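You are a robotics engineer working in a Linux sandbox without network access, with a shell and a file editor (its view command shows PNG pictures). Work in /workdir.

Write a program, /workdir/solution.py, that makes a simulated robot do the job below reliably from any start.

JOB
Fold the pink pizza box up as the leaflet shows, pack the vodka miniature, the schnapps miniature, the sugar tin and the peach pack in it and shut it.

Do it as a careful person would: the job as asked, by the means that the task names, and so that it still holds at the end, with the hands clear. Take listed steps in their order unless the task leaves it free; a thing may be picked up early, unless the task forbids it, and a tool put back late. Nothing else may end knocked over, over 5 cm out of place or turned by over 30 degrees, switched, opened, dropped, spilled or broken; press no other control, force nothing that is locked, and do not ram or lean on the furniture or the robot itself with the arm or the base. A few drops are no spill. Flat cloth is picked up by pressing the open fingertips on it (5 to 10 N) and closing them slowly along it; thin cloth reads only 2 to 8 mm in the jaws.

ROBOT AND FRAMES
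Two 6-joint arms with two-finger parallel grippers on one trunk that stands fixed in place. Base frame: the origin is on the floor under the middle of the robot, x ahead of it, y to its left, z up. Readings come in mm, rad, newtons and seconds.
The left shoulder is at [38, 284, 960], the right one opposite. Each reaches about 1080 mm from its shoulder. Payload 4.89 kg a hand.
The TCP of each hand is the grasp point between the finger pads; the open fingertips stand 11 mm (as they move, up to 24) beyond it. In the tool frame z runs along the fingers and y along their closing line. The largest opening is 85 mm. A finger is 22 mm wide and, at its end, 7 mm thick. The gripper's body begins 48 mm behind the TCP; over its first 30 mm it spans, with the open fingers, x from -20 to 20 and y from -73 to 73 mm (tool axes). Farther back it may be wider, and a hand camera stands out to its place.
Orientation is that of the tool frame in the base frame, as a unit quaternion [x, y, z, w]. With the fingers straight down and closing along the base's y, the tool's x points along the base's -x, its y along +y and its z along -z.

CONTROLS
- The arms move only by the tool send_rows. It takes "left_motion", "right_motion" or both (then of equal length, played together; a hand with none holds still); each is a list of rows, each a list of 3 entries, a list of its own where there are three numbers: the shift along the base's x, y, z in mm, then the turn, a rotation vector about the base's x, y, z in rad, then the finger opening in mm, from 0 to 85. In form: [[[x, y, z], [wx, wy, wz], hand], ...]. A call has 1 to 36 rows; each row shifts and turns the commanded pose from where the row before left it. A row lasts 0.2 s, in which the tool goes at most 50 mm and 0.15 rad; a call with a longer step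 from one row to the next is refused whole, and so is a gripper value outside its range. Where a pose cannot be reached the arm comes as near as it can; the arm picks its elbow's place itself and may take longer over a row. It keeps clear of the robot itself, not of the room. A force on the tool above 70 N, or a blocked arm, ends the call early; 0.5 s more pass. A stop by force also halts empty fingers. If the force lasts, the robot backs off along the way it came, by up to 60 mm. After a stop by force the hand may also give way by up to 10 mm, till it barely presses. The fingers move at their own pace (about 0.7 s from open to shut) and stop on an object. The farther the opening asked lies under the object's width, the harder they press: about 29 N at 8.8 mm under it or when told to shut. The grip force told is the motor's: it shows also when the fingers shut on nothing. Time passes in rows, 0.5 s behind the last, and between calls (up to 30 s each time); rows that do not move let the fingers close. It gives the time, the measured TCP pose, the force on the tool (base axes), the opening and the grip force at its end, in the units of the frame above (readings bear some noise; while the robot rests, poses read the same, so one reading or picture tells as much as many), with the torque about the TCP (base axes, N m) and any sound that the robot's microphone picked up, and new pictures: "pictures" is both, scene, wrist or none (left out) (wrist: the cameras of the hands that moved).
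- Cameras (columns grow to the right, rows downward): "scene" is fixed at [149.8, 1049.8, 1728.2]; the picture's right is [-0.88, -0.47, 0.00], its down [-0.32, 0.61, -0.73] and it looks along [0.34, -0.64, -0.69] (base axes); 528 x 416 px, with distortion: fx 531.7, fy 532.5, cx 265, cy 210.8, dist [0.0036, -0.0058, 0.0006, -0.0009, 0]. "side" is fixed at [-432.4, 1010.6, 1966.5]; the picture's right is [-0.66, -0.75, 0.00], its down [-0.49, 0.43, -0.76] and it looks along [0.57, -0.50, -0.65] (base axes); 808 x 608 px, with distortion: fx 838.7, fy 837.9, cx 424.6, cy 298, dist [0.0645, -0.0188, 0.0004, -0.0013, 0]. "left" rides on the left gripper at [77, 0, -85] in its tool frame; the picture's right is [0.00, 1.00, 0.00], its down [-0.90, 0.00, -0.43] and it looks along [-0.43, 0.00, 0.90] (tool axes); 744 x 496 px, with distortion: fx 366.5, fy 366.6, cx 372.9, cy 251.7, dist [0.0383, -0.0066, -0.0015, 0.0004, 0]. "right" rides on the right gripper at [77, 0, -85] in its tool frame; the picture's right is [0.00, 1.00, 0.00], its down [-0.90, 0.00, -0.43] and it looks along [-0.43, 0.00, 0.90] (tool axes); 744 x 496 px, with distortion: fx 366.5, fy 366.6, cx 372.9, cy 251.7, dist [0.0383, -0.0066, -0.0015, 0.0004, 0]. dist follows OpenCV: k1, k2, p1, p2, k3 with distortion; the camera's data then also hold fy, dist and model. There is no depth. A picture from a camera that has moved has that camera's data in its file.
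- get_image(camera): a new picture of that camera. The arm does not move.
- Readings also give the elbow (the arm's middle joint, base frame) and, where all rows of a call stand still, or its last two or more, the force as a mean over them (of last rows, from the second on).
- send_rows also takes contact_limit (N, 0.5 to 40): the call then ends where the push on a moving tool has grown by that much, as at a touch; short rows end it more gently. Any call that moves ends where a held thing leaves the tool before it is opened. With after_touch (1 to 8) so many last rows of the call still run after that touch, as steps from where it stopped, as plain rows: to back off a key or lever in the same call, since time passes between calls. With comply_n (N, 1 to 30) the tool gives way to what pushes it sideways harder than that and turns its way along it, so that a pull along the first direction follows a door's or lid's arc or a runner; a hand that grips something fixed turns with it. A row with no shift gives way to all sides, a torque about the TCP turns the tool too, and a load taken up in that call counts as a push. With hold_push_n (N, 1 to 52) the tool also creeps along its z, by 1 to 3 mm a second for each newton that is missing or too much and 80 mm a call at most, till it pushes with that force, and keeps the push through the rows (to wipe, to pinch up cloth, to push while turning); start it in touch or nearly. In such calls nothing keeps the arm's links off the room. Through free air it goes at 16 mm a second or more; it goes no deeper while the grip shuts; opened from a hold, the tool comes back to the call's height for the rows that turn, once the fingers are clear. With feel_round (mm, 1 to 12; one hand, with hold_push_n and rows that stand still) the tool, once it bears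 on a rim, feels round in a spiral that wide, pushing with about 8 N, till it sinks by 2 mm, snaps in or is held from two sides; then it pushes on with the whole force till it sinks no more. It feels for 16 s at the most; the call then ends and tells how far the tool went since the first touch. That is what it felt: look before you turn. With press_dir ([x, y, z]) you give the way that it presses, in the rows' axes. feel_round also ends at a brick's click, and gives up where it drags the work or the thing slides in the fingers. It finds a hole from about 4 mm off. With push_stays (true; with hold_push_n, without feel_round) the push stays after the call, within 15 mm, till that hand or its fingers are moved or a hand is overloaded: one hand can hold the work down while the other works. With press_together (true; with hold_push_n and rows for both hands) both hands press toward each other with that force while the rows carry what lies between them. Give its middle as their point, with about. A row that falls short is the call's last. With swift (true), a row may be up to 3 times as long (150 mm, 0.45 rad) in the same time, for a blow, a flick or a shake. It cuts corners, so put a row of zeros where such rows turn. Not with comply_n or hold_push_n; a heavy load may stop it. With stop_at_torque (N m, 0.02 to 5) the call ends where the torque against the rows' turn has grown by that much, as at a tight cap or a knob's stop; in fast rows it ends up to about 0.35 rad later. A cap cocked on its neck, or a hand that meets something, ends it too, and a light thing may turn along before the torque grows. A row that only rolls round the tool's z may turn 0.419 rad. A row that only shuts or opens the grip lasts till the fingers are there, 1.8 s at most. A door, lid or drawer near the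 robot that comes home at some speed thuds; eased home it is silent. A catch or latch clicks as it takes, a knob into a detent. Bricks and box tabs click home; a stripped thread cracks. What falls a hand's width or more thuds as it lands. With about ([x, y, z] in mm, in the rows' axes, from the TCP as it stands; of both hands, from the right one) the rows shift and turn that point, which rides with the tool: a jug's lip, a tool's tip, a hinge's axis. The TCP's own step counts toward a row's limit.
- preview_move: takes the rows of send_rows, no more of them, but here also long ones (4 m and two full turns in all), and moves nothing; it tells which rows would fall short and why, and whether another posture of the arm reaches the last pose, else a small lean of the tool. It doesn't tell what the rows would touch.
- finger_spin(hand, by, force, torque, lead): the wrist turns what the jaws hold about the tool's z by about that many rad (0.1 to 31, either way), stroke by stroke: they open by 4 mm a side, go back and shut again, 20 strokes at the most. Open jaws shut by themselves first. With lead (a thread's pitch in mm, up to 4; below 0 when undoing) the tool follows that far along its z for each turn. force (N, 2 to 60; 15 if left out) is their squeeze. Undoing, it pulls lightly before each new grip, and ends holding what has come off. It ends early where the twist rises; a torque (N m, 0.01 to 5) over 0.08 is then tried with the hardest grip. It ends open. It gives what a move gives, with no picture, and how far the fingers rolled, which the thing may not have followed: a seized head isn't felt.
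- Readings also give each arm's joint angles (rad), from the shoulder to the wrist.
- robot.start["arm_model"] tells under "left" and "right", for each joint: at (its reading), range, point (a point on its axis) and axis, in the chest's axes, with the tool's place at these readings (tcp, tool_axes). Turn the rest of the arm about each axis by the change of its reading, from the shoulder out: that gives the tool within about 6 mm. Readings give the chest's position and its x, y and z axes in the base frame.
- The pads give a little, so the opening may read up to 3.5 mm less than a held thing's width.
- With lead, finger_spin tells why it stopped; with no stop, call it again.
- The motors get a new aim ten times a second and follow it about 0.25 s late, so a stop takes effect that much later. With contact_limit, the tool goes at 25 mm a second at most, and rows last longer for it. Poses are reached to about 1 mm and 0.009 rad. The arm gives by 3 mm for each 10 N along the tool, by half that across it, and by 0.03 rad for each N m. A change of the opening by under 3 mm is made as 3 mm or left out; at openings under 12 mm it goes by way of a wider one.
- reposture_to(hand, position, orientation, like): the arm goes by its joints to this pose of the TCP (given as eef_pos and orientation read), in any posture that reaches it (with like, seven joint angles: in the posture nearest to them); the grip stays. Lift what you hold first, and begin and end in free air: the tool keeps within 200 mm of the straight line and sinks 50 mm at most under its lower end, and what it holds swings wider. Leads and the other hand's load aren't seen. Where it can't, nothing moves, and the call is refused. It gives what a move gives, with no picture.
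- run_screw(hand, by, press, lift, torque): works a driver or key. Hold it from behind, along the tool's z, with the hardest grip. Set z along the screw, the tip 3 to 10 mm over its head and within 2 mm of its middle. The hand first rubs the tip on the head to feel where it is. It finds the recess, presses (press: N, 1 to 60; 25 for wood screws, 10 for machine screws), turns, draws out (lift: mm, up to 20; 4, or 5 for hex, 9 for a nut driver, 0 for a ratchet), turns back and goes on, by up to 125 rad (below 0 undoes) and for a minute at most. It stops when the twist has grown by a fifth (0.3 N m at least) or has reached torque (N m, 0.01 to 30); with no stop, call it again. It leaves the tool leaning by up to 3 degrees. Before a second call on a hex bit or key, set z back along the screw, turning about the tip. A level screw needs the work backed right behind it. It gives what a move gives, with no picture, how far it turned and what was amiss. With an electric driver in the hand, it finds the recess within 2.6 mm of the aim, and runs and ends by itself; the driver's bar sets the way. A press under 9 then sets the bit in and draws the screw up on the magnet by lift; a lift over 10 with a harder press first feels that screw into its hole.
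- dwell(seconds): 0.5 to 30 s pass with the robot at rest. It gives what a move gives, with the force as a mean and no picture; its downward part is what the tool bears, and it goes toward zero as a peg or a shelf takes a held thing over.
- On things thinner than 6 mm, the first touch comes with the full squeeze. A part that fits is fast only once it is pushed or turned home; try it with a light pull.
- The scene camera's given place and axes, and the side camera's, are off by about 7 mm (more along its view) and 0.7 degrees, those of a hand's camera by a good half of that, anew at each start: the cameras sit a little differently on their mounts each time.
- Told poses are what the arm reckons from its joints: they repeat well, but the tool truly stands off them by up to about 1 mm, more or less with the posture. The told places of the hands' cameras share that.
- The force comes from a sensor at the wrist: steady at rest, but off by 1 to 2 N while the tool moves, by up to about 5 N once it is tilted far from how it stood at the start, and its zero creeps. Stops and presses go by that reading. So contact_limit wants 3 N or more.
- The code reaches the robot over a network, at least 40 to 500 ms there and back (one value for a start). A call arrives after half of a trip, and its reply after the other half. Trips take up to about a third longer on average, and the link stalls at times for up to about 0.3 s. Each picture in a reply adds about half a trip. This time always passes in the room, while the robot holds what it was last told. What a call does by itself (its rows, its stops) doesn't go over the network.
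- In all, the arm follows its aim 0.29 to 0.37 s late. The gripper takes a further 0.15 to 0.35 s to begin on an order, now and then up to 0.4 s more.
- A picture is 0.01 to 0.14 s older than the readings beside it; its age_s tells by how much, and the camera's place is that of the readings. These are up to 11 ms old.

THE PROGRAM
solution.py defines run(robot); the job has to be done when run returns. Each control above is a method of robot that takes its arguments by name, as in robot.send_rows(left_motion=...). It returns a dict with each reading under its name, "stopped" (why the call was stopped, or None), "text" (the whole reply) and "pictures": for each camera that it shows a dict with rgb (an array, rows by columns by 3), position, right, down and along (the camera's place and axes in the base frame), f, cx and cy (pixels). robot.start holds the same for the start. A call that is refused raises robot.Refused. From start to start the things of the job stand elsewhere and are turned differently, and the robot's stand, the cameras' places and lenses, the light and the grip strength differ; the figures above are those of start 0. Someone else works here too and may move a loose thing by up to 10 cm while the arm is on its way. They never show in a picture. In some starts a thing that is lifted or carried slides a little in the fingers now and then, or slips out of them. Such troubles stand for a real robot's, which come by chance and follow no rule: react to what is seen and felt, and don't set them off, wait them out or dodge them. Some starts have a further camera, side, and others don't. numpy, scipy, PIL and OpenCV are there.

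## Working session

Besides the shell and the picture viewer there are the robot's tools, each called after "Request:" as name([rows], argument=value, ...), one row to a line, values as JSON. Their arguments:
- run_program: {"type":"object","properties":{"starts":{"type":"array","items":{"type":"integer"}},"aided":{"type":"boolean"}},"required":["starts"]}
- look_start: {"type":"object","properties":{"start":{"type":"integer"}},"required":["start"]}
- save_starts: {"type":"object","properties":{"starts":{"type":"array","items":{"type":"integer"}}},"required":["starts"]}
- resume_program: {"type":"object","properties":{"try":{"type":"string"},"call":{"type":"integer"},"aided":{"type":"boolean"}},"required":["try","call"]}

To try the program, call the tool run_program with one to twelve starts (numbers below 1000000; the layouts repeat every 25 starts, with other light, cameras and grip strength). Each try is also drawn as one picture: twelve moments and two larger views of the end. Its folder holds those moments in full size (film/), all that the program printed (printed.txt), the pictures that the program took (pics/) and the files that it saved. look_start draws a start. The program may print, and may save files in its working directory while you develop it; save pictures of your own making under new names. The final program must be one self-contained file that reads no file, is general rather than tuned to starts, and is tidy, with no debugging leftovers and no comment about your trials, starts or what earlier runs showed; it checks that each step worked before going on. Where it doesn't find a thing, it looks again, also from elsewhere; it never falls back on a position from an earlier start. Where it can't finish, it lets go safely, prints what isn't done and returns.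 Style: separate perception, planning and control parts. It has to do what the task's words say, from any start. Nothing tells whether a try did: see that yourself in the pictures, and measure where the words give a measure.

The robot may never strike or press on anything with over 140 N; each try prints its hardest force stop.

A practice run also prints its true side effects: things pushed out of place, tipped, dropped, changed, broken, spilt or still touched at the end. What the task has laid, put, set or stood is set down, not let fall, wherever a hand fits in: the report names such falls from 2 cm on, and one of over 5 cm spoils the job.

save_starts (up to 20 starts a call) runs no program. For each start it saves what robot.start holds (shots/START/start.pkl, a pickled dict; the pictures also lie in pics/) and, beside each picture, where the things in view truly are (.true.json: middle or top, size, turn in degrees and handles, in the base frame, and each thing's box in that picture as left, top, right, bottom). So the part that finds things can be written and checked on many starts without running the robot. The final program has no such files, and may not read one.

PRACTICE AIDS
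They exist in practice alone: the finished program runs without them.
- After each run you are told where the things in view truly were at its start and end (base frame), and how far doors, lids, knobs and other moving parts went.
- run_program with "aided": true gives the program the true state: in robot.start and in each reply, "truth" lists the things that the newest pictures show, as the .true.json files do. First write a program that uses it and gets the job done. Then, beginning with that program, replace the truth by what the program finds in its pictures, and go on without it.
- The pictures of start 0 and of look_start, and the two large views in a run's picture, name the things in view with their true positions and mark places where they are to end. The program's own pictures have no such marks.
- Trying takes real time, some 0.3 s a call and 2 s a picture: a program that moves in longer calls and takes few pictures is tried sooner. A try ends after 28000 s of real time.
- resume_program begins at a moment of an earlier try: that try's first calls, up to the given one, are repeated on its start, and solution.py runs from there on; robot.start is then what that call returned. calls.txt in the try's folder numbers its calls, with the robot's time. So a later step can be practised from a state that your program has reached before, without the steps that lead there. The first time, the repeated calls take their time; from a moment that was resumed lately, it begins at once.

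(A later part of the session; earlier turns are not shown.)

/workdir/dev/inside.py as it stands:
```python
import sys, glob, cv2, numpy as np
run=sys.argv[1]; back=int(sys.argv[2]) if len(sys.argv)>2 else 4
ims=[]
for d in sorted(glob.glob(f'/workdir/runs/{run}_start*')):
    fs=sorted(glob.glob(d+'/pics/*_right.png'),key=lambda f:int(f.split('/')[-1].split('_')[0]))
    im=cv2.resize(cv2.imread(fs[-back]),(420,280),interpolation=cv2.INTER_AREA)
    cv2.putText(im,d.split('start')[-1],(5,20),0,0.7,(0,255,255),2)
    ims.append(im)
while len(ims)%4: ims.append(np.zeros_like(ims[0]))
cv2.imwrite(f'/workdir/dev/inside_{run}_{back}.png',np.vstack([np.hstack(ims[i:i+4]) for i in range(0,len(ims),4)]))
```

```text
truly, at the start (base frame, mm): pink pizza box middle [659.0, 201.0, 741.0], turned 47.0 degrees; vodka miniature middle [720.0, -76.0, 750.0], turned 136.0 degrees; pink pizza box inside top [657.0, 202.0, 743.0], turned 47.0 degrees; schnapps miniature middle [852.0, -97.0, 750.0], turned 139.0 degrees; sugar tin middle [817.0, -267.0, 750.0], turned 125.0 degrees; peach pack middle [1004.0, 24.0, 750.0], turned 123.0 degrees; pink pizza box right back ear middle [659.0, 372.0, 741.0], turned to 0.0 degrees (shut 90.0, open 0.0); pink pizza box right side middle [744.0, 294.0, 741.0], turned to 0.0 degrees (shut 90.0, open 0.0); pink pizza box right lid wing middle [568.0, 443.0, 741.0], turned to 0.0 degrees (shut 90.0, open 0.0); pink pizza box back wall middle [573.0, 280.0, 741.0], turned to -0.0 degrees (shut 90.0, open 0.0); leaflet middle [963.0, 390.0, 873.0], turned -60.0 degrees; pink pizza box lid middle [492.0, 355.0, 741.0], turned to 0.0 degrees (shut 90.0, open 0.0); pink pizza box right front ear middle [831.0, 214.0, 741.0], turned to -0.0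 degrees (shut 90.0, open 0.0); pink pizza box lid flap middle [413.0, 427.0, 741.0], turned to 0.0 degrees (shut 90.0, open 0.0); pink pizza box front wall middle [744.0, 122.0, 741.0], turned to -0.0 degrees (shut 90.0, open 0.0); pink pizza box left back ear middle [488.0, 187.0, 741.0], turned to 0.0 degrees (shut 90.0, open 0.0)
truly, at the end (base frame, mm): pink pizza box middle [656.0, 199.0, 741.0], turned 48.0 degrees; vodka miniature middle [603.0, 201.0, 753.0], turned 138.0 degrees; pink pizza box inside top [655.0, 200.0, 743.0], turned 48.0 degrees; schnapps miniature middle [649.0, 156.0, 753.0], turned 138.0 degrees; sugar tin middle [654.0, 262.0, 753.0], turned -119.0 degrees; peach pack middle [707.0, 217.0, 753.0], turned 138.0 degrees; pink pizza box left side middle [588.0, 124.0, 766.0], turned to 89.8 degrees (shut 90.0, open 0.0); pink pizza box left lid wing middle [589.0, 132.0, 769.0], turned to 97.5 degrees (shut 90.0, open 0.0); pink pizza box left front ear middle [673.0, 86.0, 766.0], turned to 89.6 degrees (shut 90.0, open 0.0); pink pizza box left back ear middle [541.0, 204.0, 766.0], turned to 89.4 degrees (shut 90.0, open 0.0); pink pizza box right back ear middle [641.0, 314.0, 766.0], turned to 89.4 degrees (shut 90.0, open 0.0); pink pizza box wall top middle [722.0, 140.0, 791.0], turned to 89.5 degrees (shut 90.0, open 0.0)
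truly, parts that move: pink pizza box right back ear turns from 90 (shut) to 0 (open) degrees: 0 at the start, -40 to 153.2 on the way, 89.4 at the end; pink pizza box right side turns from 90 (shut) to 0 (open) degrees: 0 at the start, 0 to 149.6 on the way, 89.8 at the end; pink pizza box right lid wing turns from 90 (shut) to 0 (open) degrees: 0 at the start, 0 to 159.6 on the way, 94.2 at the end; pink pizza box back wall turns from 90 (shut) to 0 (open) degrees: -0 at the start, -0 to 90.5 on the way, 87.5 at the end; pink pizza box lid turns from 90 (shut) to 0 (open) degrees: 0 at the start, 0 to 93.8 on the way, 93.8 at the end; pink pizza box right front ear turns from 90 (shut) to 0 (open) degrees: -0 at the start, -40.1 to 138.7 on the way, 89.6 at the end; pink pizza box lid flap turns from 90 (shut) to 0 (open) degrees: 0 at the start, 0 to 128.2 on the way, 85.9 at the end; pink pizza box front wall turns from 90 (shut) to 0 (open) degrees: -0 at the start, -0 to 90.9 on the way, 89.4 at the end
The box is folded, packed and shut.

start 316: the program ran to its end; ended at 923 s after 372 calls; force stops 0; side effects: none; picture: runs/071_start316/film.png
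truly, at the start (base frame, mm): pink pizza box middle [696.0, 217.0, 741.0], turned 46.0 degrees; vodka miniature middle [633.0, -60.0, 750.0], turned -23.0 degrees; pink pizza box inside top [695.0, 218.0, 743.0], turned 46.0 degrees; schnapps miniature middle [699.0, -203.0, 750.0], turned -160.0 degrees; sugar tin middle [896.0, 44.0, 750.0], turned 67.0 degrees; peach pack middle [790.0, -218.0, 750.0], turned -176.0 degrees; pink pizza box left back ear middle [525.0, 206.0, 741.0], turned to 0.0 degrees (shut 90.0, open 0.0); pink pizza box back wall middle [612.0, 297.0, 741.0], turned to -0.0 degrees (shut 90.0, open 0.0); pink pizza box left side middle [608.0, 126.0, 741.0], turned to 0.0 degrees (shut 90.0, open 0.0); pink pizza box left lid wing middle [449.0, 293.0, 741.0], turned to 0.0 degrees (shut 90.0, open 0.0); pink pizza box lid middle [532.0, 374.0, 741.0], turned to 0.0 degrees (shut 90.0, open 0.0); pink pizza box left front ear middle [693.0, 45.0, 741.0], turned to -0.0 degrees (shut 90.0, open 0.0); pink pizza box right back ear middle [700.0, 388.0, 741.0], turned to 0.0 degrees (shut 90.0, open 0.0); pink pizza box front wall middle [780.0, 136.0, 741.0], turned to -0.0 degrees (shut 90.0, open 0.0); pink pizza box right side middle [784.0, 308.0, 741.0], turned to 0.0 degrees (shut 90.0, open 0.0); pink pizza box right lid wing middle [611.0, 460.0, 741.0], turned to 0.0 degrees (shut 90.0, open 0.0)
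truly, at the end (base frame, mm): pink pizza box middle [691.0, 214.0, 741.0], turned 47.0 degrees; vodka miniature middle [639.0, 219.0, 753.0], turned -43.0 degrees; pink pizza box inside top [690.0, 216.0, 743.0], turned 47.0 degrees; schnapps miniature middle [683.0, 172.0, 753.0], turned 136.0 degrees; sugar tin middle [691.0, 278.0, 753.0], turned 114.0 degrees; peach pack middle [743.0, 234.0, 753.0], turned -43.0 degrees; pink pizza box left side middle [621.0, 141.0, 766.0], turned to 89.8 degrees (shut 90.0, open 0.0); pink pizza box left lid wing middle [623.0, 148.0, 770.0], turned to 94.0 degrees (shut 90.0, open 0.0); pink pizza box left front ear middle [706.0, 101.0, 766.0], turned to 89.6 degrees (shut 90.0, open 0.0); pink pizza box left back ear middle [576.0, 221.0, 766.0], turned to 89.4 degrees (shut 90.0, open 0.0)
truly, parts that move: pink pizza box left back ear turns from 90 (shut) to 0 (open) degrees: 0 at the start, -39.7 to 154.6 on the way, 89.4 at the end; pink pizza box back wall turns from 90 (shut) to 0 (open) degrees: -0 at the start, -0 to 90.5 on the way, 87.5 at the end; pink pizza box left side turns from 90 (shut) to 0 (open) degrees: 0 at the start, 0 to 149.5 on the way, 89.8 at the end; pink pizza box left lid wing turns from 90 (shut) to 0 (open) degrees: 0 at the start, 0 to 159.5 on the way, 94 at the end; pink pizza box lid turns from 90 (shut) to 0 (open) degrees: 0 at the start, 0 to 93.4 on the way, 93.4 at the end; pink pizza box left front ear turns from 90 (shut) to 0 (open) degrees: -0 at the start, -39.7 to 139.9 on the way, 89.6 at the end; pink pizza box right back ear turns from 90 (shut) to 0 (open) degrees: 0 at the start, -33.8 to 153.6 on the way, 90 at the end; pink pizza box front wall turns from 90 (shut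) to 0 (open) degrees: -0 at the start, -0 to 90.7 on the way, 89.4 at the end
The box is folded, packed and shut.

start 317: the program ran to its end; ended at 956 s after 375 calls; force stops 0; side effects: none; picture: runs/071_start317/film.png
truly, at the start (base frame, mm): pink pizza box middle [681.0, 159.0, 741.0], turned 50.0 degrees; vodka miniature middle [727.0, -121.0, 750.0], turned 147.0 degrees; pink pizza box inside top [680.0, 160.0, 743.0], turned 50.0 degrees; schnapps miniature middle [900.0, -102.0, 750.0], turned 83.0 degrees; sugar tin middle [943.0, -20.0, 750.0], turned 42.0 degrees; peach pack middle [720.0, -231.0, 750.0], turned 90.0 degrees; pink pizza box left back ear middle [512.0, 137.0, 741.0], turned to 0.0 degrees (shut 90.0, open 0.0); pink pizza box back wall middle [592.0, 234.0, 741.0], turned to -0.0 degrees (shut 90.0, open 0.0); pink pizza box left lid wing middle [430.0, 218.0, 741.0], turned to 0.0 degrees (shut 90.0, open 0.0); pink pizza box lid middle [507.0, 305.0, 741.0], turned to 0.0 degrees (shut 90.0, open 0.0); pink pizza box left side middle [600.0, 62.0, 741.0], turned to 0.0 degrees (shut 90.0, open 0.0); pink pizza box right back ear middle [673.0, 330.0, 741.0], turned to 0.0 degrees (shut 90.0, open 0.0); pink pizza box lid flap middle [425.0, 373.0, 741.0], turned to 0.0 degrees (shut 90.0, open 0.0); pink pizza box right lid wing middle [579.0, 396.0, 741.0], turned to 0.0 degrees (shut 90.0, open 0.0); pink pizza box right side middle [762.0, 256.0, 741.0], turned to 0.0 degrees (shut 90.0, open 0.0); pink pizza box left front ear middle [691.0, -13.0, 741.0], turned to -0.0 degrees (shut 90.0, open 0.0)
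truly, at the end (base frame, mm): pink pizza box middle [679.0, 157.0, 741.0], turned 50.0 degrees; vodka miniature middle [627.0, 157.0, 753.0], turned 140.0 degrees; pink pizza box inside top [677.0, 158.0, 743.0], turned 50.0 degrees; schnapps miniature middle [674.0, 112.0, 753.0], turned 140.0 degrees; sugar tin middle [674.0, 221.0, 753.0], turned 83.0 degrees; peach pack middle [731.0, 181.0, 753.0], turned 140.0 degrees; pink pizza box left side middle [614.0, 79.0, 766.0], turned to 90.5 degrees (shut 90.0, open 0.0); pink pizza box left lid wing middle [615.0, 86.0, 770.0], turned to 94.1 degrees (shut 90.0, open 0.0); pink pizza box left back ear middle [563.0, 156.0, 766.0], turned to 89.5 degrees (shut 90.0, open 0.0); pink pizza box left front ear middle [701.0, 45.0, 766.0], turned to 89.6 degrees (shut 90.0, open 0.0); pink pizza box lid middle [673.0, 161.0, 789.0], turned to 93.2 degrees (shut 90.0, open 0.0); pink pizza box wall top middle [747.0, 100.0, 791.0], turned to 87.5 degrees (shut 90.0, open 0.0); pink pizza box lid flap middle [740.0, 106.0, 768.0], turned to 86.5 degrees (shut 90.0, open 0.0)
truly, parts that move: pink pizza box left back ear turns from 90 (shut) to 0 (open) degrees: 0 at the start, -46 to 155.4 on the way, 89.5 at the end; pink pizza box back wall turns from 90 (shut) to 0 (open) degrees: -0 at the start, -0 to 90.6 on the way, 87.5 at the end; pink pizza box left lid wing turns from 90 (shut) to 0 (open) degrees: 0 at the start, 0 to 159.7 on the way, 94.1 at the end; pink pizza box lid turns from 90 (shut) to 0 (open) degrees: 0 at the start, 0 to 93.2 on the way, 93.2 at the end; pink pizza box left side turns from 90 (shut) to 0 (open) degrees: 0 at the start, 0 to 151.1 on the way, 90.5 at the end; pink pizza box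 right back ear turns from 90 (shut) to 0 (open) degrees: 0 at the start, -37 to 155.1 on the way, 91.1 at the end; pink pizza box lid flap turns from 90 (shut) to 0 (open) degrees: 0 at the start, 0 to 128.6 on the way, 86.5 at the end; pink pizza box right lid wing turns from 90 (shut) to 0 (open) degrees: 0 at the start, 0 to 159.5 on the way, 94 at the end
The box is folded, packed and shut.

start 318: the program ran to its end; ended at 1026 s after 408 calls; force stops 0; side effects: none; picture: runs/071_start318/film.png
truly, at the start (base frame, mm): pink pizza box middle [774.0, 200.0, 741.0], turned 18.0 degrees; vodka miniature middle [822.0, -77.0, 750.0], turned -49.0 degrees; pink pizza box inside top [773.0, 201.0, 743.0], turned 18.0 degrees; schnapps miniature middle [920.0, -117.0, 750.0], turned 14.0 degrees; sugar tin middle [990.0, 39.0, 750.0], turned -153.0 degrees; peach pack middle [1011.0, -104.0, 750.0], turned -12.0 degrees; pink pizza box left back ear middle [618.0, 270.0, 741.0], turned to 0.0 degrees (shut 90.0, open 0.0); pink pizza box left side middle [654.0, 160.0, 741.0], turned to 0.0 degrees (shut 90.0, open 0.0); pink pizza box left lid wing middle [592.0, 383.0, 741.0], turned to 0.0 degrees (shut 90.0, open 0.0); pink pizza box back wall middle [738.0, 310.0, 741.0], turned to -0.0 degrees (shut 90.0, open 0.0); pink pizza box lid middle [703.0, 416.0, 741.0], turned to 0.0 degrees (shut 90.0, open 0.0); pink pizza box left front ear middle [691.0, 49.0, 741.0], turned to -0.0 degrees (shut 90.0, open 0.0); pink pizza box front wall middle [810.0, 89.0, 741.0], turned to -0.0 degrees (shut 90.0, open 0.0); pink pizza box wall top middle [819.0, 62.0, 741.0], turned to -0.0 degrees (shut 90.0, open 0.0); pink pizza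 box right back ear middle [858.0, 349.0, 741.0], turned to 0.0 degrees (shut 90.0, open 0.0); pink pizza box lid flap middle [670.0, 517.0, 741.0], turned to 0.0 degrees (shut 90.0, open 0.0)
truly, at the end (base frame, mm): pink pizza box middle [795.0, 108.0, 741.0], turned 17.0 degrees; vodka miniature middle [752.0, 134.0, 753.0], turned -73.0 degrees; pink pizza box inside top [795.0, 109.0, 743.0], turned 17.0 degrees; schnapps miniature middle [767.0, 72.0, 753.0], turned 107.0 degrees; sugar tin middle [826.0, 161.0, 753.0], turned -163.0 degrees; peach pack middle [851.0, 97.0, 753.0], turned -73.0 degrees; pink pizza box left side middle [698.0, 77.0, 766.0], turned to 90.0 degrees (shut 90.0, open 0.0); pink pizza box left lid wing middle [702.0, 83.0, 770.0], turned to 93.0 degrees (shut 90.0, open 0.0); pink pizza box left front ear middle [752.0, 2.0, 766.0], turned to 89.6 degrees (shut 90.0, open 0.0)
truly, parts that move: pink pizza box left back ear turns from 90 (shut) to 0 (open) degrees: 0 at the start, -27.9 to 155.6 on the way, 89.4 at the end; pink pizza box left side turns from 90 (shut) to 0 (open) degrees: 0 at the start, 0 to 146.7 on the way, 90 at the end; pink pizza box left lid wing turns from 90 (shut) to 0 (open) degrees: 0 at the start, 0 to 158.3 on the way, 93 at the end; pink pizza box back wall turns from 90 (shut) to 0 (open) degrees: -0 at the start, -0.1 to 90.6 on the way, 87.5 at the end; pink pizza box lid turns from 90 (shut) to 0 (open) degrees: 0 at the start, 0 to 93.2 on the way, 93.2 at the end; pink pizza box left front ear turns from 90 (shut) to 0 (open) degrees: -0 at the start, -27.9 to 137.6 on the way, 89.6 at the end; pink pizza box front wall turns from 90 (shut) to 0 (open) degrees: -0 at the start, -0 to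 91.4 on the way, 89.4 at the end; pink pizza box wall top turns from 90 (shut) to 0 (open) degrees: -0 at the start, -0 to 96.1 on the way, 87.5 at the end
The box is folded, packed and shut.

start 319: the program ran to its end; ended at 1084 s after 378 calls; force stops 0; side effects: none; picture: runs/071_start319/film.png
truly, at the start (base frame, mm): pink pizza box middle [671.0, 263.0, 741.0], turned 36.0 degrees; vodka miniature middle [678.0, -27.0, 750.0], turned 3.0 degrees; pink pizza box inside top [670.0, 264.0, 743.0], turned 36.0 degrees; schnapps miniature middle [793.0, -112.0, 750.0], turned -17.0 degrees; sugar tin middle [936.0, 70.0, 750.0], turned -35.0 degrees; peach pack middle [912.0, -45.0, 750.0], turned -23.0 degrees; pink pizza box back wall middle [603.0, 357.0, 741.0], turned to -0.0 degrees (shut 90.0, open 0.0); pink pizza box left back ear middle [501.0, 283.0, 741.0], turned to 0.0 degrees (shut 90.0, open 0.0); pink pizza box lid middle [538.0, 447.0, 741.0], turned to 0.0 degrees (shut 90.0, open 0.0); pink pizza box left lid wing middle [442.0, 381.0, 741.0], turned to 0.0 degrees (shut 90.0, open 0.0); pink pizza box left side middle [569.0, 189.0, 741.0], turned to 0.0 degrees (shut 90.0, open 0.0); pink pizza box right back ear middle [705.0, 430.0, 741.0], turned to 0.0 degrees (shut 90.0, open 0.0); pink pizza box right lid wing middle [630.0, 518.0, 741.0], turned to 0.0 degrees (shut 90.0, open 0.0); pink pizza box lid flap middle [475.0, 533.0, 741.0], turned to 0.0 degrees (shut 90.0, open 0.0); pink pizza box right side middle [773.0, 337.0, 741.0], turned to 0.0 degrees (shut 90.0, open 0.0); pink pizza box left front ear middle [638.0, 94.0, 741.0], turned to -0.0 degrees (shut 90.0, open 0.0)
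truly, at the end (base frame, mm): pink pizza box middle [709.0, 198.0, 741.0], turned 37.0 degrees; vodka miniature middle [656.0, 208.0, 753.0], turned -53.0 degrees; schnapps miniature middle [692.0, 154.0, 753.0], turned -53.0 degrees; sugar tin middle [717.0, 257.0, 753.0], turned 3.0 degrees; peach pack middle [761.0, 206.0, 753.0], turned -52.0 degrees; pink pizza box left side middle [628.0, 137.0, 766.0], turned to 90.3 degrees (shut 90.0, open 0.0); pink pizza box left lid wing middle [630.0, 144.0, 770.0], turned to 94.6 degrees (shut 90.0, open 0.0); pink pizza box left front ear middle [704.0, 84.0, 766.0], turned to 89.6 degrees (shut 90.0, open 0.0)
truly, parts that move: pink pizza box back wall turns from 90 (shut) to 0 (open) degrees: -0 at the start, -0 to 90.6 on the way, 87.5 at the end; pink pizza box left back ear turns from 90 (shut) to 0 (open) degrees: 0 at the start, -45.4 to 154.7 on the way, 89.5 at the end; pink pizza box lid turns from 90 (shut) to 0 (open) degrees: 0 at the start, 0 to 93.5 on the way, 93.5 at the end; pink pizza box left lid wing turns from 90 (shut) to 0 (open) degrees: 0 at the start, 0 to 160.1 on the way, 94.6 at the end; pink pizza box left side turns from 90 (shut) to 0 (open) degrees: 0 at the start, 0 to 150.9 on the way, 90.3 at the end; pink pizza box right back ear turns from 90 (shut) to 0 (open) degrees: 0 at the start, -38.1 to 155.4 on the way, 89.4 at the end; pink pizza box right lid wing turns from 90 (shut) to 0 (open) degrees: 0 at the start, 0 to 160.4 on the way, 94.8 at the end; pink pizza box lid flap turns from 90 (shut) to 0 (open) degrees: 0 at the start, 0 to 128.8 on the way, 86.2 at the end
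The box is folded, packed and shut.

start 320: the program ran to its end; ended at 985 s after 393 calls; force stops 1, the hardest at 70 N; side effects: none; picture: runs/071_start320/film.png
truly, at the start (base frame, mm): pink pizza box middle [789.0, 141.0, 741.0], turned 45.0 degrees; vodka miniature middle [866.0, -138.0, 750.0], turned -68.0 degrees; pink pizza box inside top [788.0, 143.0, 743.0], turned 45.0 degrees; schnapps miniature middle [857.0, -275.0, 750.0], turned -2.0 degrees; sugar tin middle [1012.0, -24.0, 750.0], turned 147.0 degrees; peach pack middle [1012.0, -170.0, 750.0], turned -57.0 degrees; pink pizza box back wall middle [707.0, 224.0, 741.0], turned to -0.0 degrees (shut 90.0, open 0.0); pink pizza box lid middle [629.0, 303.0, 741.0], turned to 0.0 degrees (shut 90.0, open 0.0); pink pizza box right back ear middle [797.0, 312.0, 741.0], turned to 0.0 degrees (shut 90.0, open 0.0); pink pizza box right lid wing middle [709.0, 387.0, 741.0], turned to 0.0 degrees (shut 90.0, open 0.0); pink pizza box left lid wing middle [544.0, 224.0, 741.0], turned to 0.0 degrees (shut 90.0, open 0.0); pink pizza box lid flap middle [554.0, 379.0, 741.0], turned to 0.0 degrees (shut 90.0, open 0.0); pink pizza box left back ear middle [618.0, 135.0, 741.0], turned to 0.0 degrees (shut 90.0, open 0.0); pink pizza box right side middle [879.0, 230.0, 741.0], turned to 0.0 degrees (shut 90.0, open 0.0); pink pizza box left side middle [699.0, 53.0, 741.0], turned to 0.0 degrees (shut 90.0, open 0.0); leaflet middle [1006.0, 353.0, 873.0], turned -60.0 degrees
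truly, at the end (base frame, mm): pink pizza box middle [782.0, 137.0, 741.0], turned 43.0 degrees; vodka miniature middle [727.0, 139.0, 753.0], turned -47.0 degrees; pink pizza box inside top [780.0, 138.0, 743.0], turned 43.0 degrees; schnapps miniature middle [770.0, 92.0, 753.0], turned 133.0 degrees; sugar tin middle [784.0, 197.0, 753.0], turned -175.0 degrees; peach pack middle [1111.0, -189.0, 750.0], turned -59.0 degrees; pink pizza box lid flap middle [589.0, 342.0, 873.0], turned to 64.9 degrees (shut 90.0, open 0.0); pink pizza box left side middle [708.0, 68.0, 766.0], turned to 90.8 degrees (shut 90.0, open 0.0); pink pizza box left lid wing middle [573.0, 219.0, 826.0], turned to 94.9 degrees (shut 90.0, open 0.0); pink pizza box left back ear middle [668.0, 151.0, 766.0], turned to 90.1 degrees (shut 90.0, open 0.0); pink pizza box lid middle [638.0, 290.0, 808.0], turned to 3.8 degrees (shut 90.0, open 0.0); pink pizza box right lid wing middle [712.0, 350.0, 826.0], turned to 95.0 degrees (shut 90.0, open 0.0); pink pizza box left front ear middle [790.0, 23.0, 766.0], turned to 89.6 degrees (shut 90.0, open 0.0)
truly, parts that move: pink pizza box back wall turns from 90 (shut) to 0 (open) degrees: -0 at the start, -0 to 90.5 on the way, 27.2 at the end; pink pizza box lid turns from 90 (shut) to 0 (open) degrees: 0 at the start, 0 to 23.1 on the way, 3.8 at the end; pink pizza box right back ear turns from 90 (shut) to 0 (open) degrees: 0 at the start, -29 to 155.7 on the way, 91.5 at the end; pink pizza box right lid wing turns from 90 (shut) to 0 (open) degrees: 0 at the start, 0 to 159.9 on the way, 95 at the end; pink pizza box left lid wing turns from 90 (shut) to 0 (open) degrees: 0 at the start, 0 to 159.6 on the way, 94.9 at the end; pink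 pizza box lid flap turns from 90 (shut) to 0 (open) degrees: 0 at the start, 0 to 126.8 on the way, 64.9 at the end; pink pizza box left back ear turns from 90 (shut) to 0 (open) degrees: 0 at the start, -40.9 to 153.5 on the way, 90.1 at the end; pink pizza box right side turns from 90 (shut) to 0 (open) degrees: 0 at the start, 0 to 147 on the way, 90.1 at the end
Trying to fold the right front ear: the left arm fell short: stopped in row 12 (right hand): the force on the tool passed its limit at 70 N (the readings are from after the stop); the commanded pose is now the measured one.
Trying to pack the peach pack: the right hand does not reach [1112. -188.  760.].
Trying to pack the peach pack: the right hand does not reach [1112. -188.  760.].
Trying to pack the peach pack: the right hand does not reach [1112. -188.  760.].
Trying to pack the peach pack: the right hand does not reach [1112. -188.  760.].
Trying to pack the peach pack: the right hand does not reach [1112. -188.  760.].
Trying to pack the peach pack: the right hand does not reach [1112. -188.  760.].
Not done: pack the peach pack, shut the lid.

start 321: the program ran to its end; ended at 1061 s after 387 calls; force stops 0; side effects: none; picture: runs/071_start321/film.png
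truly, at the start (base frame, mm): pink pizza box middle [706.0, 195.0, 741.0], turned 52.0 degrees; vodka miniature middle [685.0, -90.0, 750.0], turned -45.0 degrees; pink pizza box inside top [704.0, 196.0, 743.0], turned 52.0 degrees; schnapps miniature middle [779.0, -239.0, 750.0], turned -142.0 degrees; sugar tin middle [855.0, -57.0, 750.0], turned -68.0 degrees; peach pack middle [1020.0, -137.0, 750.0], turned 84.0 degrees; pink pizza box back wall middle [614.0, 267.0, 741.0], turned to -0.0 degrees (shut 90.0, open 0.0); pink pizza box right side middle [783.0, 294.0, 741.0], turned to 0.0 degrees (shut 90.0, open 0.0); pink pizza box right back ear middle [692.0, 366.0, 741.0], turned to 0.0 degrees (shut 90.0, open 0.0); pink pizza box left side middle [628.0, 96.0, 741.0], turned to 0.0 degrees (shut 90.0, open 0.0); pink pizza box left back ear middle [537.0, 167.0, 741.0], turned to 0.0 degrees (shut 90.0, open 0.0); pink pizza box front wall middle [797.0, 123.0, 741.0], turned to -0.0 degrees (shut 90.0, open 0.0); pink pizza box lid middle [527.0, 335.0, 741.0], turned to 0.0 degrees (shut 90.0, open 0.0); leaflet middle [933.0, 382.0, 873.0], turned -58.0 degrees; pink pizza box right front ear middle [876.0, 222.0, 741.0], turned to -0.0 degrees (shut 90.0, open 0.0); pink pizza box wall top middle [819.0, 106.0, 741.0], turned to -0.0 degrees (shut 90.0, open 0.0)
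truly, at the end (base frame, mm): pink pizza box middle [697.0, 191.0, 741.0], turned 53.0 degrees; vodka miniature middle [643.0, 191.0, 753.0], turned -37.0 degrees; pink pizza box inside top [695.0, 192.0, 743.0], turned 53.0 degrees; schnapps miniature middle [691.0, 145.0, 753.0], turned -37.0 degrees; sugar tin middle [687.0, 253.0, 753.0], turned -24.0 degrees; peach pack middle [743.0, 212.0, 753.0], turned 143.0 degrees; pink pizza box left side middle [635.0, 111.0, 766.0], turned to 89.8 degrees (shut 90.0, open 0.0); pink pizza box left lid wing middle [635.0, 118.0, 769.0], turned to 94.8 degrees (shut 90.0, open 0.0); pink pizza box left back ear middle [581.0, 186.0, 766.0], turned to 89.4 degrees (shut 90.0, open 0.0); pink pizza box left front ear middle [723.0, 80.0, 766.0], turned to 89.6 degrees (shut 90.0, open 0.0)
truly, parts that move: pink pizza box back wall turns from 90 (shut) to 0 (open) degrees: -0 at the start, -0 to 90.5 on the way, 87.5 at the end; pink pizza box right side turns from 90 (shut) to 0 (open) degrees: 0 at the start, 0 to 151.1 on the way, 89.8 at the end; pink pizza box right back ear turns from 90 (shut) to 0 (open) degrees: 0 at the start, -45.6 to 153.2 on the way, 90.2 at the end; pink pizza box left side turns from 90 (shut) to 0 (open) degrees: 0 at the start, 0 to 150.5 on the way, 89.8 at the end; pink pizza box left back ear turns from 90 (shut) to 0 (open) degrees: 0 at the start, -43.6 to 155 on the way, 89.4 at the end; pink pizza box front wall turns from 90 (shut) to 0 (open) degrees: -0 at the start, -0 to 90.8 on the way, 89.4 at the end; pink pizza box lid turns from 90 (shut) to 0 (open) degrees: 0 at the start, 0 to 93.8 on the way, 93.8 at the end; pink pizza box right front ear turns from 90 (shut) to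 0 (open) degrees: -0 at the start, -45.6 to 138.5 on the way, 89.6 at the end
Trying to find the blank: the right hand does not reach [ 525. -195.  997.].
The box is folded, packed and shut.

start 322: the program ran to its end; ended at 952 s after 384 calls; force stops 0; side effects: none; picture: runs/071_start322/film.png
truly, at the start (base frame, mm): pink pizza box middle [743.0, 137.0, 741.0], turned 57.0 degrees; vodka miniature middle [796.0, -129.0, 750.0], turned -129.0 degrees; pink pizza box inside top [742.0, 137.0, 743.0], turned 57.0 degrees; schnapps miniature middle [868.0, -295.0, 750.0], turned 92.0 degrees; sugar tin middle [979.0, -9.0, 750.0], turned -86.0 degrees; peach pack middle [977.0, -141.0, 750.0], turned -89.0 degrees; pink pizza box lid middle [553.0, 261.0, 741.0], turned to 0.0 degrees (shut 90.0, open 0.0); pink pizza box left lid wing middle [487.0, 165.0, 741.0], turned to 0.0 degrees (shut 90.0, open 0.0); pink pizza box lid flap middle [464.0, 319.0, 741.0], turned to 0.0 degrees (shut 90.0, open 0.0); pink pizza box back wall middle [646.0, 200.0, 741.0], turned to -0.0 degrees (shut 90.0, open 0.0); pink pizza box left back ear middle [578.0, 94.0, 741.0], turned to 0.0 degrees (shut 90.0, open 0.0); pink pizza box right lid wing middle [614.0, 360.0, 741.0], turned to 0.0 degrees (shut 90.0, open 0.0); pink pizza box right back ear middle [715.0, 305.0, 741.0], turned to 0.0 degrees (shut 90.0, open 0.0); pink pizza box left side middle [674.0, 31.0, 741.0], turned to 0.0 degrees (shut 90.0, open 0.0); pink pizza box left front ear middle [773.0, -33.0, 741.0], turned to -0.0 degrees (shut 90.0, open 0.0); pink pizza box right side middle [812.0, 242.0, 741.0], turned to 0.0 degrees (shut 90.0, open 0.0)
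truly, at the end (base frame, mm): pink pizza box middle [737.0, 134.0, 741.0], turned 57.0 degrees; vodka miniature middle [687.0, 127.0, 753.0], turned -33.0 degrees; pink pizza box inside top [736.0, 135.0, 743.0], turned 57.0 degrees; schnapps miniature middle [740.0, 88.0, 753.0], turned 148.0 degrees; peach pack middle [787.0, 161.0, 753.0], turned -32.0 degrees; pink pizza box left side middle [682.0, 49.0, 766.0], turned to 90.0 degrees (shut 90.0, open 0.0); pink pizza box left lid wing middle [683.0, 57.0, 770.0], turned to 97.1 degrees (shut 90.0, open 0.0); pink pizza box left back ear middle [623.0, 120.0, 766.0], turned to 89.4 degrees (shut 90.0, open 0.0); pink pizza box left front ear middle [772.0, 25.0, 766.0], turned to 89.6 degrees (shut 90.0, open 0.0)
truly, parts that move: pink pizza box lid turns from 90 (shut) to 0 (open) degrees: 0 at the start, 0 to 93.3 on the way, 93.3 at the end; pink pizza box left lid wing turns from 90 (shut) to 0 (open) degrees: 0 at the start, 0 to 164.7 on the way, 97.1 at the end; pink pizza box lid flap turns from 90 (shut) to 0 (open) degrees: 0 at the start, 0 to 128.2 on the way, 86.4 at the end; pink pizza box back wall turns from 90 (shut) to 0 (open) degrees: -0 at the start, -0 to 90.5 on the way, 87.5 at the end; pink pizza box left back ear turns from 90 (shut) to 0 (open) degrees: 0 at the start, -29.3 to 154.8 on the way, 89.4 at the end; pink pizza box right lid wing turns from 90 (shut) to 0 (open) degrees: 0 at the start, 0 to 160.1 on the way, 94.4 at the end; pink pizza box right back ear turns from 90 (shut) to 0 (open) degrees: 0 at the start, -36 to 153.3 on the way, 90.1 at the end; pink pizza box left side turns from 90 (shut) to 0 (open) degrees: 0 at the start, 0 to 147.1 on the way, 90 at the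 end
Trying to pack the schnapps miniature: the schnapps miniature slipped out.
The box is folded, packed and shut.

start 323: the program ran to its end; ended at 909 s after 383 calls; force stops 0; side effects: none; picture: runs/071_start323/film.png
truly, at the start (base frame, mm): pink pizza box middle [748.0, 101.0, 741.0], turned 51.0 degrees; vodka miniature middle [864.0, -159.0, 750.0], turned 16.0 degrees; pink pizza box inside top [746.0, 102.0, 743.0], turned 51.0 degrees; schnapps miniature middle [825.0, -287.0, 750.0], turned 114.0 degrees; sugar tin middle [1000.0, -70.0, 750.0], turned 35.0 degrees; peach pack middle [987.0, -176.0, 750.0], turned -118.0 degrees; pink pizza box right back ear middle [736.0, 271.0, 741.0], turned to 0.0 degrees (shut 90.0, open 0.0); pink pizza box right lid wing middle [640.0, 336.0, 741.0], turned to 0.0 degrees (shut 90.0, open 0.0); pink pizza box back wall middle [657.0, 173.0, 741.0], turned to -0.0 degrees (shut 90.0, open 0.0); pink pizza box lid middle [570.0, 243.0, 741.0], turned to 0.0 degrees (shut 90.0, open 0.0); pink pizza box right side middle [827.0, 199.0, 741.0], turned to 0.0 degrees (shut 90.0, open 0.0); pink pizza box lid flap middle [487.0, 310.0, 741.0], turned to 0.0 degrees (shut 90.0, open 0.0); pink pizza box left back ear middle [578.0, 75.0, 741.0], turned to 0.0 degrees (shut 90.0, open 0.0); pink pizza box left lid wing middle [495.0, 154.0, 741.0], turned to 0.0 degrees (shut 90.0, open 0.0); leaflet middle [1006.0, 353.0, 873.0], turned -60.0 degrees; pink pizza box left front ear middle [760.0, -71.0, 741.0], turned to -0.0 degrees (shut 90.0, open 0.0)
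truly, at the end (base frame, mm): pink pizza box middle [739.0, 99.0, 741.0], turned 52.0 degrees; vodka miniature middle [685.0, 95.0, 753.0], turned -37.0 degrees; pink pizza box inside top [737.0, 100.0, 743.0], turned 52.0 degrees; schnapps miniature middle [734.0, 54.0, 753.0], turned 142.0 degrees; sugar tin middle [731.0, 164.0, 753.0], turned 74.0 degrees; peach pack middle [788.0, 122.0, 753.0], turned -37.0 degrees; pink pizza box left side middle [676.0, 18.0, 766.0], turned to 89.8 degrees (shut 90.0, open 0.0); pink pizza box left lid wing middle [677.0, 27.0, 770.0], turned to 97.4 degrees (shut 90.0, open 0.0); pink pizza box left back ear middle [623.0, 94.0, 766.0], turned to 89.4 degrees (shut 90.0, open 0.0); pink pizza box left front ear middle [764.0, -13.0, 766.0], turned to 89.6 degrees (shut 90.0, open 0.0); pink pizza box back wall middle [666.0, 155.0, 766.0], turned to 87.5 degrees (shut 90.0, open 0.0); pink pizza box lid middle [733.0, 103.0, 789.0], turned to 93.7 degrees (shut 90.0, open 0.0)
truly, parts that move: pink pizza box right back ear turns from 90 (shut) to 0 (open) degrees: 0 at the start, -43.9 to 153.7 on the way, 90.3 at the end; pink pizza box right lid wing turns from 90 (shut) to 0 (open) degrees: 0 at the start, 0 to 160.3 on the way, 94.5 at the end; pink pizza box back wall turns from 90 (shut) to 0 (open) degrees: -0 at the start, -0 to 90.5 on the way, 87.5 at the end; pink pizza box lid turns from 90 (shut) to 0 (open) degrees: 0 at the start, 0 to 93.7 on the way, 93.7 at the end; pink pizza box right side turns from 90 (shut) to 0 (open) degrees: 0 at the start, 0 to 150.6 on the way, 89.8 at the end; pink pizza box lid flap turns from 90 (shut) to 0 (open) degrees: 0 at the start, 0 to 129.2 on the way, 86 at the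 end; pink pizza box left back ear turns from 90 (shut) to 0 (open) degrees: 0 at the start, -39.1 to 157 on the way, 89.4 at the end; pink pizza box left lid wing turns from 90 (shut) to 0 (open) degrees: 0 at the start, 0 to 165.2 on the way, 97.4 at the end
Trying to pack the sugar tin: the jaws missed the sugar tin.
The box is folded, packed and shut.
```

```bash
cd /workdir && python3 dev/inside.py 071 4; python3 dev/inside.py 071 1; ls dev | head -100; cat dev/build.py dev/wrap.py dev/dv.py dev/ed.py; tail -30 runs/071_start320/calls.txt | cut -c1-200
```

```text
build.py
common.py
dry.py
dv.py
ed.py
from.sh
inside.py
inside_070_1.png
inside_070_4.png
inside_071_1.png
inside_071_4.png
jumps.py
lib0.py
lk.sh
m.png
m2.png
m_from.py
m_survey.py
m_tabs.py
m_wing.py
m_x.py
mont.py
nine.py
ortho.py
pics.py
reach.py
scan.py
sec.sh
solution_070.py
src_034
src_036
src_038
src_041
src_042
src_051
src_053
src_058
src_059
src_063
src_069
t1.py
t2.py
t_acc.py
t_agree.py
t_ang.py
t_blank.py
t_catch.py
t_col.py
t_find.py
t_front.py
t_items.py
t_items2.py
t_j2.py
t_lay.py
t_lid.py
t_look.py
t_moved.py
t_moved2.py
t_put.py
t_refind.py
t_survey.py
t_var.py
t_wall.py
t_wall2.py
t_x.py
t_y.py
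tab.py
walls.pkl
walls_old.pkl
wrap.py
import sys,glob,pickle
# build.py [final] | [main.py [run call]]
src=''.join(open(f).read() for f in sorted(glob.glob('/workdir/src/*.py')))
a=sys.argv[1:]
if a!=['final']:
    src+=open('/workdir/dev/wrap.py').read()
    if a: src+=open(a[0]).read()
    if len(a)>1:
        run=sorted(glob.glob('/workdir/runs/'+a[1]+'*'))[-1]; st=pickle.load(open(run+'/log.pkl','rb'))['states'][int(a[2])]
        src+=f'\n_N0={a[2]}\n_RESUME={st!r}\n'; print(run,st['step'])
open('/workdir/solution.py','w').write(src)
compile(src,'solution.py','exec')
exec(compile(src,'solution.py','exec'),{'__name__':'builtins'})


# ---- development wrapper: logs calls, truth and views --------------------------------
import sys as _sys, pickle as _pickle, traceback as _tb, copy as _copy, time as _time
np.set_printoptions(precision=1, suppress=True, linewidth=220)
_SHORT={'left side':'LS','right side':'RS','left front ear':'LFE','right front ear':'RFE','left back ear':'LBE','right back ear':'RBE','front wall':'FW','wall top':'WT','inner wall':'IW','back wall':'BW','lid':'LID','left lid wing':'LW','right lid wing':'RW','lid flap':'FL'}
class _Proxy:
    def __init__(s, robot):
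        s.r=robot; s.start=robot.start; s.Refused=robot.Refused; s.n=globals().get('_N0',0); s.T={}; s.shown={}; s.log=open('log.txt','w'); s.views=[]; s.bench=None; s.states={}
        s.truth(robot.start)
    def truth(s,o):
        s.fresh=[]
        for x in o.get('truth') or []: s.T[x['name']]=x; s.fresh.append(x['name'])
    def true_box(s):
        b=s.T.get('pink pizza box')
        if not b: return None
        c=np.array(b['centre'][:2]+[740.]); yaw=b['yaw']
        P={'front wall':(0,-91.5),'back wall':(0,91.5),'left side':(-101.5,0),'right side':(101.5,0)}
        pr=[(0j,complex(*b['centre'][:2]))]+[(complex(*v),complex(*s.T['pink pizza box '+k]['pivot'][:2])) for k,v in P.items() if 'pink pizza box '+k in s.fresh]
        if len(pr)>2:
            a,cc=np.array(pr).T; r=((cc-cc.mean())*np.conj(a-a.mean())).sum(); r/=abs(r); t=cc.mean()-r*a.mean(); c=np.array([t.real,t.imag,740.]); yaw=np.degrees(np.angle(r))
        return Box(c,yaw,{k.replace('lid ','') :s.T['pink pizza box '+k]['now'] for k in _SHORT if 'pink pizza box '+k in s.T})
    def state(s):
        out=[]
        for k,v in _SHORT.items():
            x=s.T.get('pink pizza box '+k)
            if x and abs(x['now']-s.shown.get(k,0))>0.7: s.shown[k]=x['now']; out.append(f"{v}={x['now']:.0f}")
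        for k in GOODS:
            x=s.T.get(k)
            if x:
                v=np.array(x['centre']+[x['yaw'],x['tilt']])
                if np.abs(v-s.shown.get(k,0)).max()>1.5: s.shown[k]=v; out.append(f"{k[:4]}{s.bench.box.local(v[:3]).round()}y{(v[3]+90-s.bench.box.yaw)%360:.0f}t{v[4]:.0f}")
        b=s.true_box()
        if b: out.insert(0,f"err{s.bench.box.local(b.origin)}{b.yaw-s.bench.box.yaw:+.1f}"+(f" tilt{s.T['pink pizza box']['tilt']}" if s.T['pink pizza box']['tilt'] else ''))
        return ' '.join(out)
    def note(s,*a): print('   #',*a,file=s.log,flush=True)
    def __getattr__(s,name):
        def call(**kw):
            f=_sys._getframe(1); names=[]
            while f:
                if isinstance(f.f_locals.get('self'),Bench): s.bench=f.f_locals['self']
                if f.f_code.co_name in ('run','_run','carry_out'): break
                if f.f_code.co_name not in ('move','travel','<listcomp>','picture','view','call'): names.append(f"{f.f_code.co_name}:{f.f_lineno-f.f_code.co_firstlineno}")
                f=f.f_back
            b=s.bench.box
            s.states[s.n]=dict(origin=b.origin.tolist(),yaw=float(b.yaw),angles={k:float(v) for k,v in b.angles.items()},mounts={k:v.tolist() for k,v in s.bench.mounts.items()},commanded={h:(p.tcp.tolist(),p.angles.tolist(),float(p.opening)) for h,p in s.bench.arms.commanded.items()},step=names[-1] if names else '',wall=s.bench.arms.wall and (s.bench.arms.wall.normal.tolist(),float(s.bench.arms.wall.offset)))
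            o=getattr(s.r,name)(**kw); s.n+=1; s.truth(o); line=f"{s.n} {o.get('time_s',0):.0f}s {'<'.join(names[:2])} "
            if name=='get_image':
                p=o['pictures'][kw['camera']]; t=s.true_box()
                s.views.append(dict(n=s.n,camera=kw['camera'],tag=names,true=t and (t.origin,t.yaw,t.angles),T=_copy.deepcopy(s.T),fresh=s.fresh,**s.states[s.n-1])); line+='PIC '+kw['camera']
            else:
                for h in HANDS:
                    if h+'_motion' in kw or name=='dwell':
                        R=Rotation.from_quat(o[h+'_orientation']).as_matrix(); w=o[h+'_grip_width']
                        tip=np.array(o[h+'_eef_pos'])+R@Aim(UP,0,w).tip(); a=tool_angles(R)
                        line+=f"{h[0].upper()}{b.local(tip)} p{a[2]:.0f} g{w:.1f}{'/%.0f'%o[h+'_finger_force'] if o[h+'_finger_force']>2 and w>1 else ''} F{np.array(o[h+'_force'])@turned(UP*b.yaw)}"
                        if 'catch_edge' in ' '.join(names): line+=f" r{a[1]:.1f} T{np.array(o[h+'_ft_torque'])@R[:,0]*1000:.0f}"
                extra=[l[:110] for l in o['text'].split('\n') if not l.startswith(('time_s','left_','right_','chest','left joints allow','right joints allow','stops so far')) and 'as much as' not in l]
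                if extra: line+=f' {extra}'
            print(re.sub(r'\[ +','[',re.sub(' +',' ',line+' '+s.state())),file=s.log,flush=True)
            return o
        return call
_run=run
def run(robot):
    global _P
    _P=_Proxy(robot); _co=carry_out
    def co(bench,title,*a): _P.note(title,'cpu %.0f'%_time.process_time()); return _co(bench,title,*a)
    globals()['carry_out']=co; t0=_time.process_time()
    try:
        if '_RESUME' in globals():
            bench=Bench(_P); r=_RESUME; bench.box=Box(np.array(r['origin']),r['yaw'],r['angles']); bench.mounts={k:np.array(v) for k,v in r['mounts'].items()}
            bench.arms.commanded={h:Pose(np.array(p[0]),np.array(p[1]),p[2]) for h,p in r['commanded'].items()}; _P.bench=bench; bench.arms.wall=Wall(np.array(r['wall'][0]),r['wall'][1])
            _main(bench)
        elif '_main' in globals():
            _P.bench=Bench(_P); _main(_P.bench)
        else: _run(_P)
    except Exception as e:
        _tb.print_exc(file=_P.log); print('EXC',repr(e)[:300])
    _P.log.flush()
    _pickle.dump(dict(views=_P.views,states=_P.states),open('log.pkl','wb'))
    print('calls',_P.n,'cpu %.0f'%(_time.process_time()-t0))
import sys,glob,pickle,json
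sys.path.insert(0,'/workdir/dev')
from common import *
for f in sorted(glob.glob('/workdir/src/*.py')): exec(compile(open(f).read(),f,'exec'))
np.set_printoptions(precision=1,suppress=True,linewidth=200)
def rundir(r): return '/workdir/runs/'+r if '_' in r else sorted(glob.glob('/workdir/runs/'+r+'*'))[-1]
def logged(r):
    d=rundir(r); L=pickle.load(open(d+'/log.pkl','rb'))['views']
    fs=sorted((f for f in glob.glob(d+'/pics/*.png') if '/000_' not in f),key=lambda f:int(f.split('/')[-1].split('_')[0]))[-len(L):]
    for v,f in zip(L,fs): v['file']=f; assert v['camera'] in f.split('/')[-1]
    return L
def mkview(v,mount=None):
    return View(v['camera'],loadpic(v['file']),np.array(v['mounts'].get(v['camera'],np.zeros(6))) if mount is None else mount)
def draw(view,box,span=3):
    im=np.clip(view.rgb[:,:,::-1],0,255).astype('u1').copy()
    for p in expected_outline(box,view).pixels: cv2.circle(im,tuple(int(round(x)) for x in p),1,(0,255,255),-1)
    for p in seen_outline(box,view,span).pixels: cv2.circle(im,tuple(int(round(x)) for x in p),1,(255,0,0),-1)
    return im
def sheet(ims,cols,W,labels=None):
    Hh=W*2//3; out=[]
    for i,im in enumerate(ims):
        k=min(W/im.shape[1],Hh/im.shape[0]); im=cv2.resize(im,None,fx=k,fy=k,interpolation=cv2.INTER_AREA)[:Hh,:W]
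        c=np.zeros((Hh,W,3),'u1'); c[:im.shape[0],:im.shape[1]]=im
        if labels: cv2.putText(c,str(labels[i]),(4,14),0,0.45,(0,255,0))
        out.append(c)
    while len(out)%cols: out.append(np.zeros((Hh,W,3),'u1'))
    cv2.imwrite('/workdir/dev/m.png',np.vstack([np.hstack(out[i:i+cols]) for i in range(0,len(out),cols)]))
def sub(f,a,b):
    s=open('/workdir/src/'+f).read(); assert s.count(a)==1,(f,a,s.count(a)); open('/workdir/src/'+f,'w').write(s.replace(a,b))
def between(f,a,b,new):
    s=open('/workdir/src/'+f).read(); i=s.index(a); j=s.index(b,i) if b else len(s); open('/workdir/src/'+f,'w').write(s[:i]+new+s[j:])
364 907.1 s send_rows
365 907.2 s get_image
366 909.6 s send_rows
367 909.7 s get_image
368 915.9 s send_rows
369 919.3 s send_rows
370 919.4 s get_image
371 923.3 s send_rows
372 923.4 s get_image
373 929.7 s send_rows
374 933.0 s send_rows
375 933.1 s get_image
376 937.1 s send_rows
377 937.2 s get_image
378 943.5 s send_rows
379 946.8 s send_rows
380 946.9 s get_image
381 951.0 s send_rows
382 951.1 s get_image
383 957.4 s send_rows
384 960.8 s send_rows
385 960.9 s get_image
386 964.9 s send_rows
387 965.0 s get_image
388 971.4 s send_rows
389 974.7 s send_rows
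390 974.8 s get_image
391 978.9 s send_rows
392 979.0 s get_image
393 985.2 s send_rows
```

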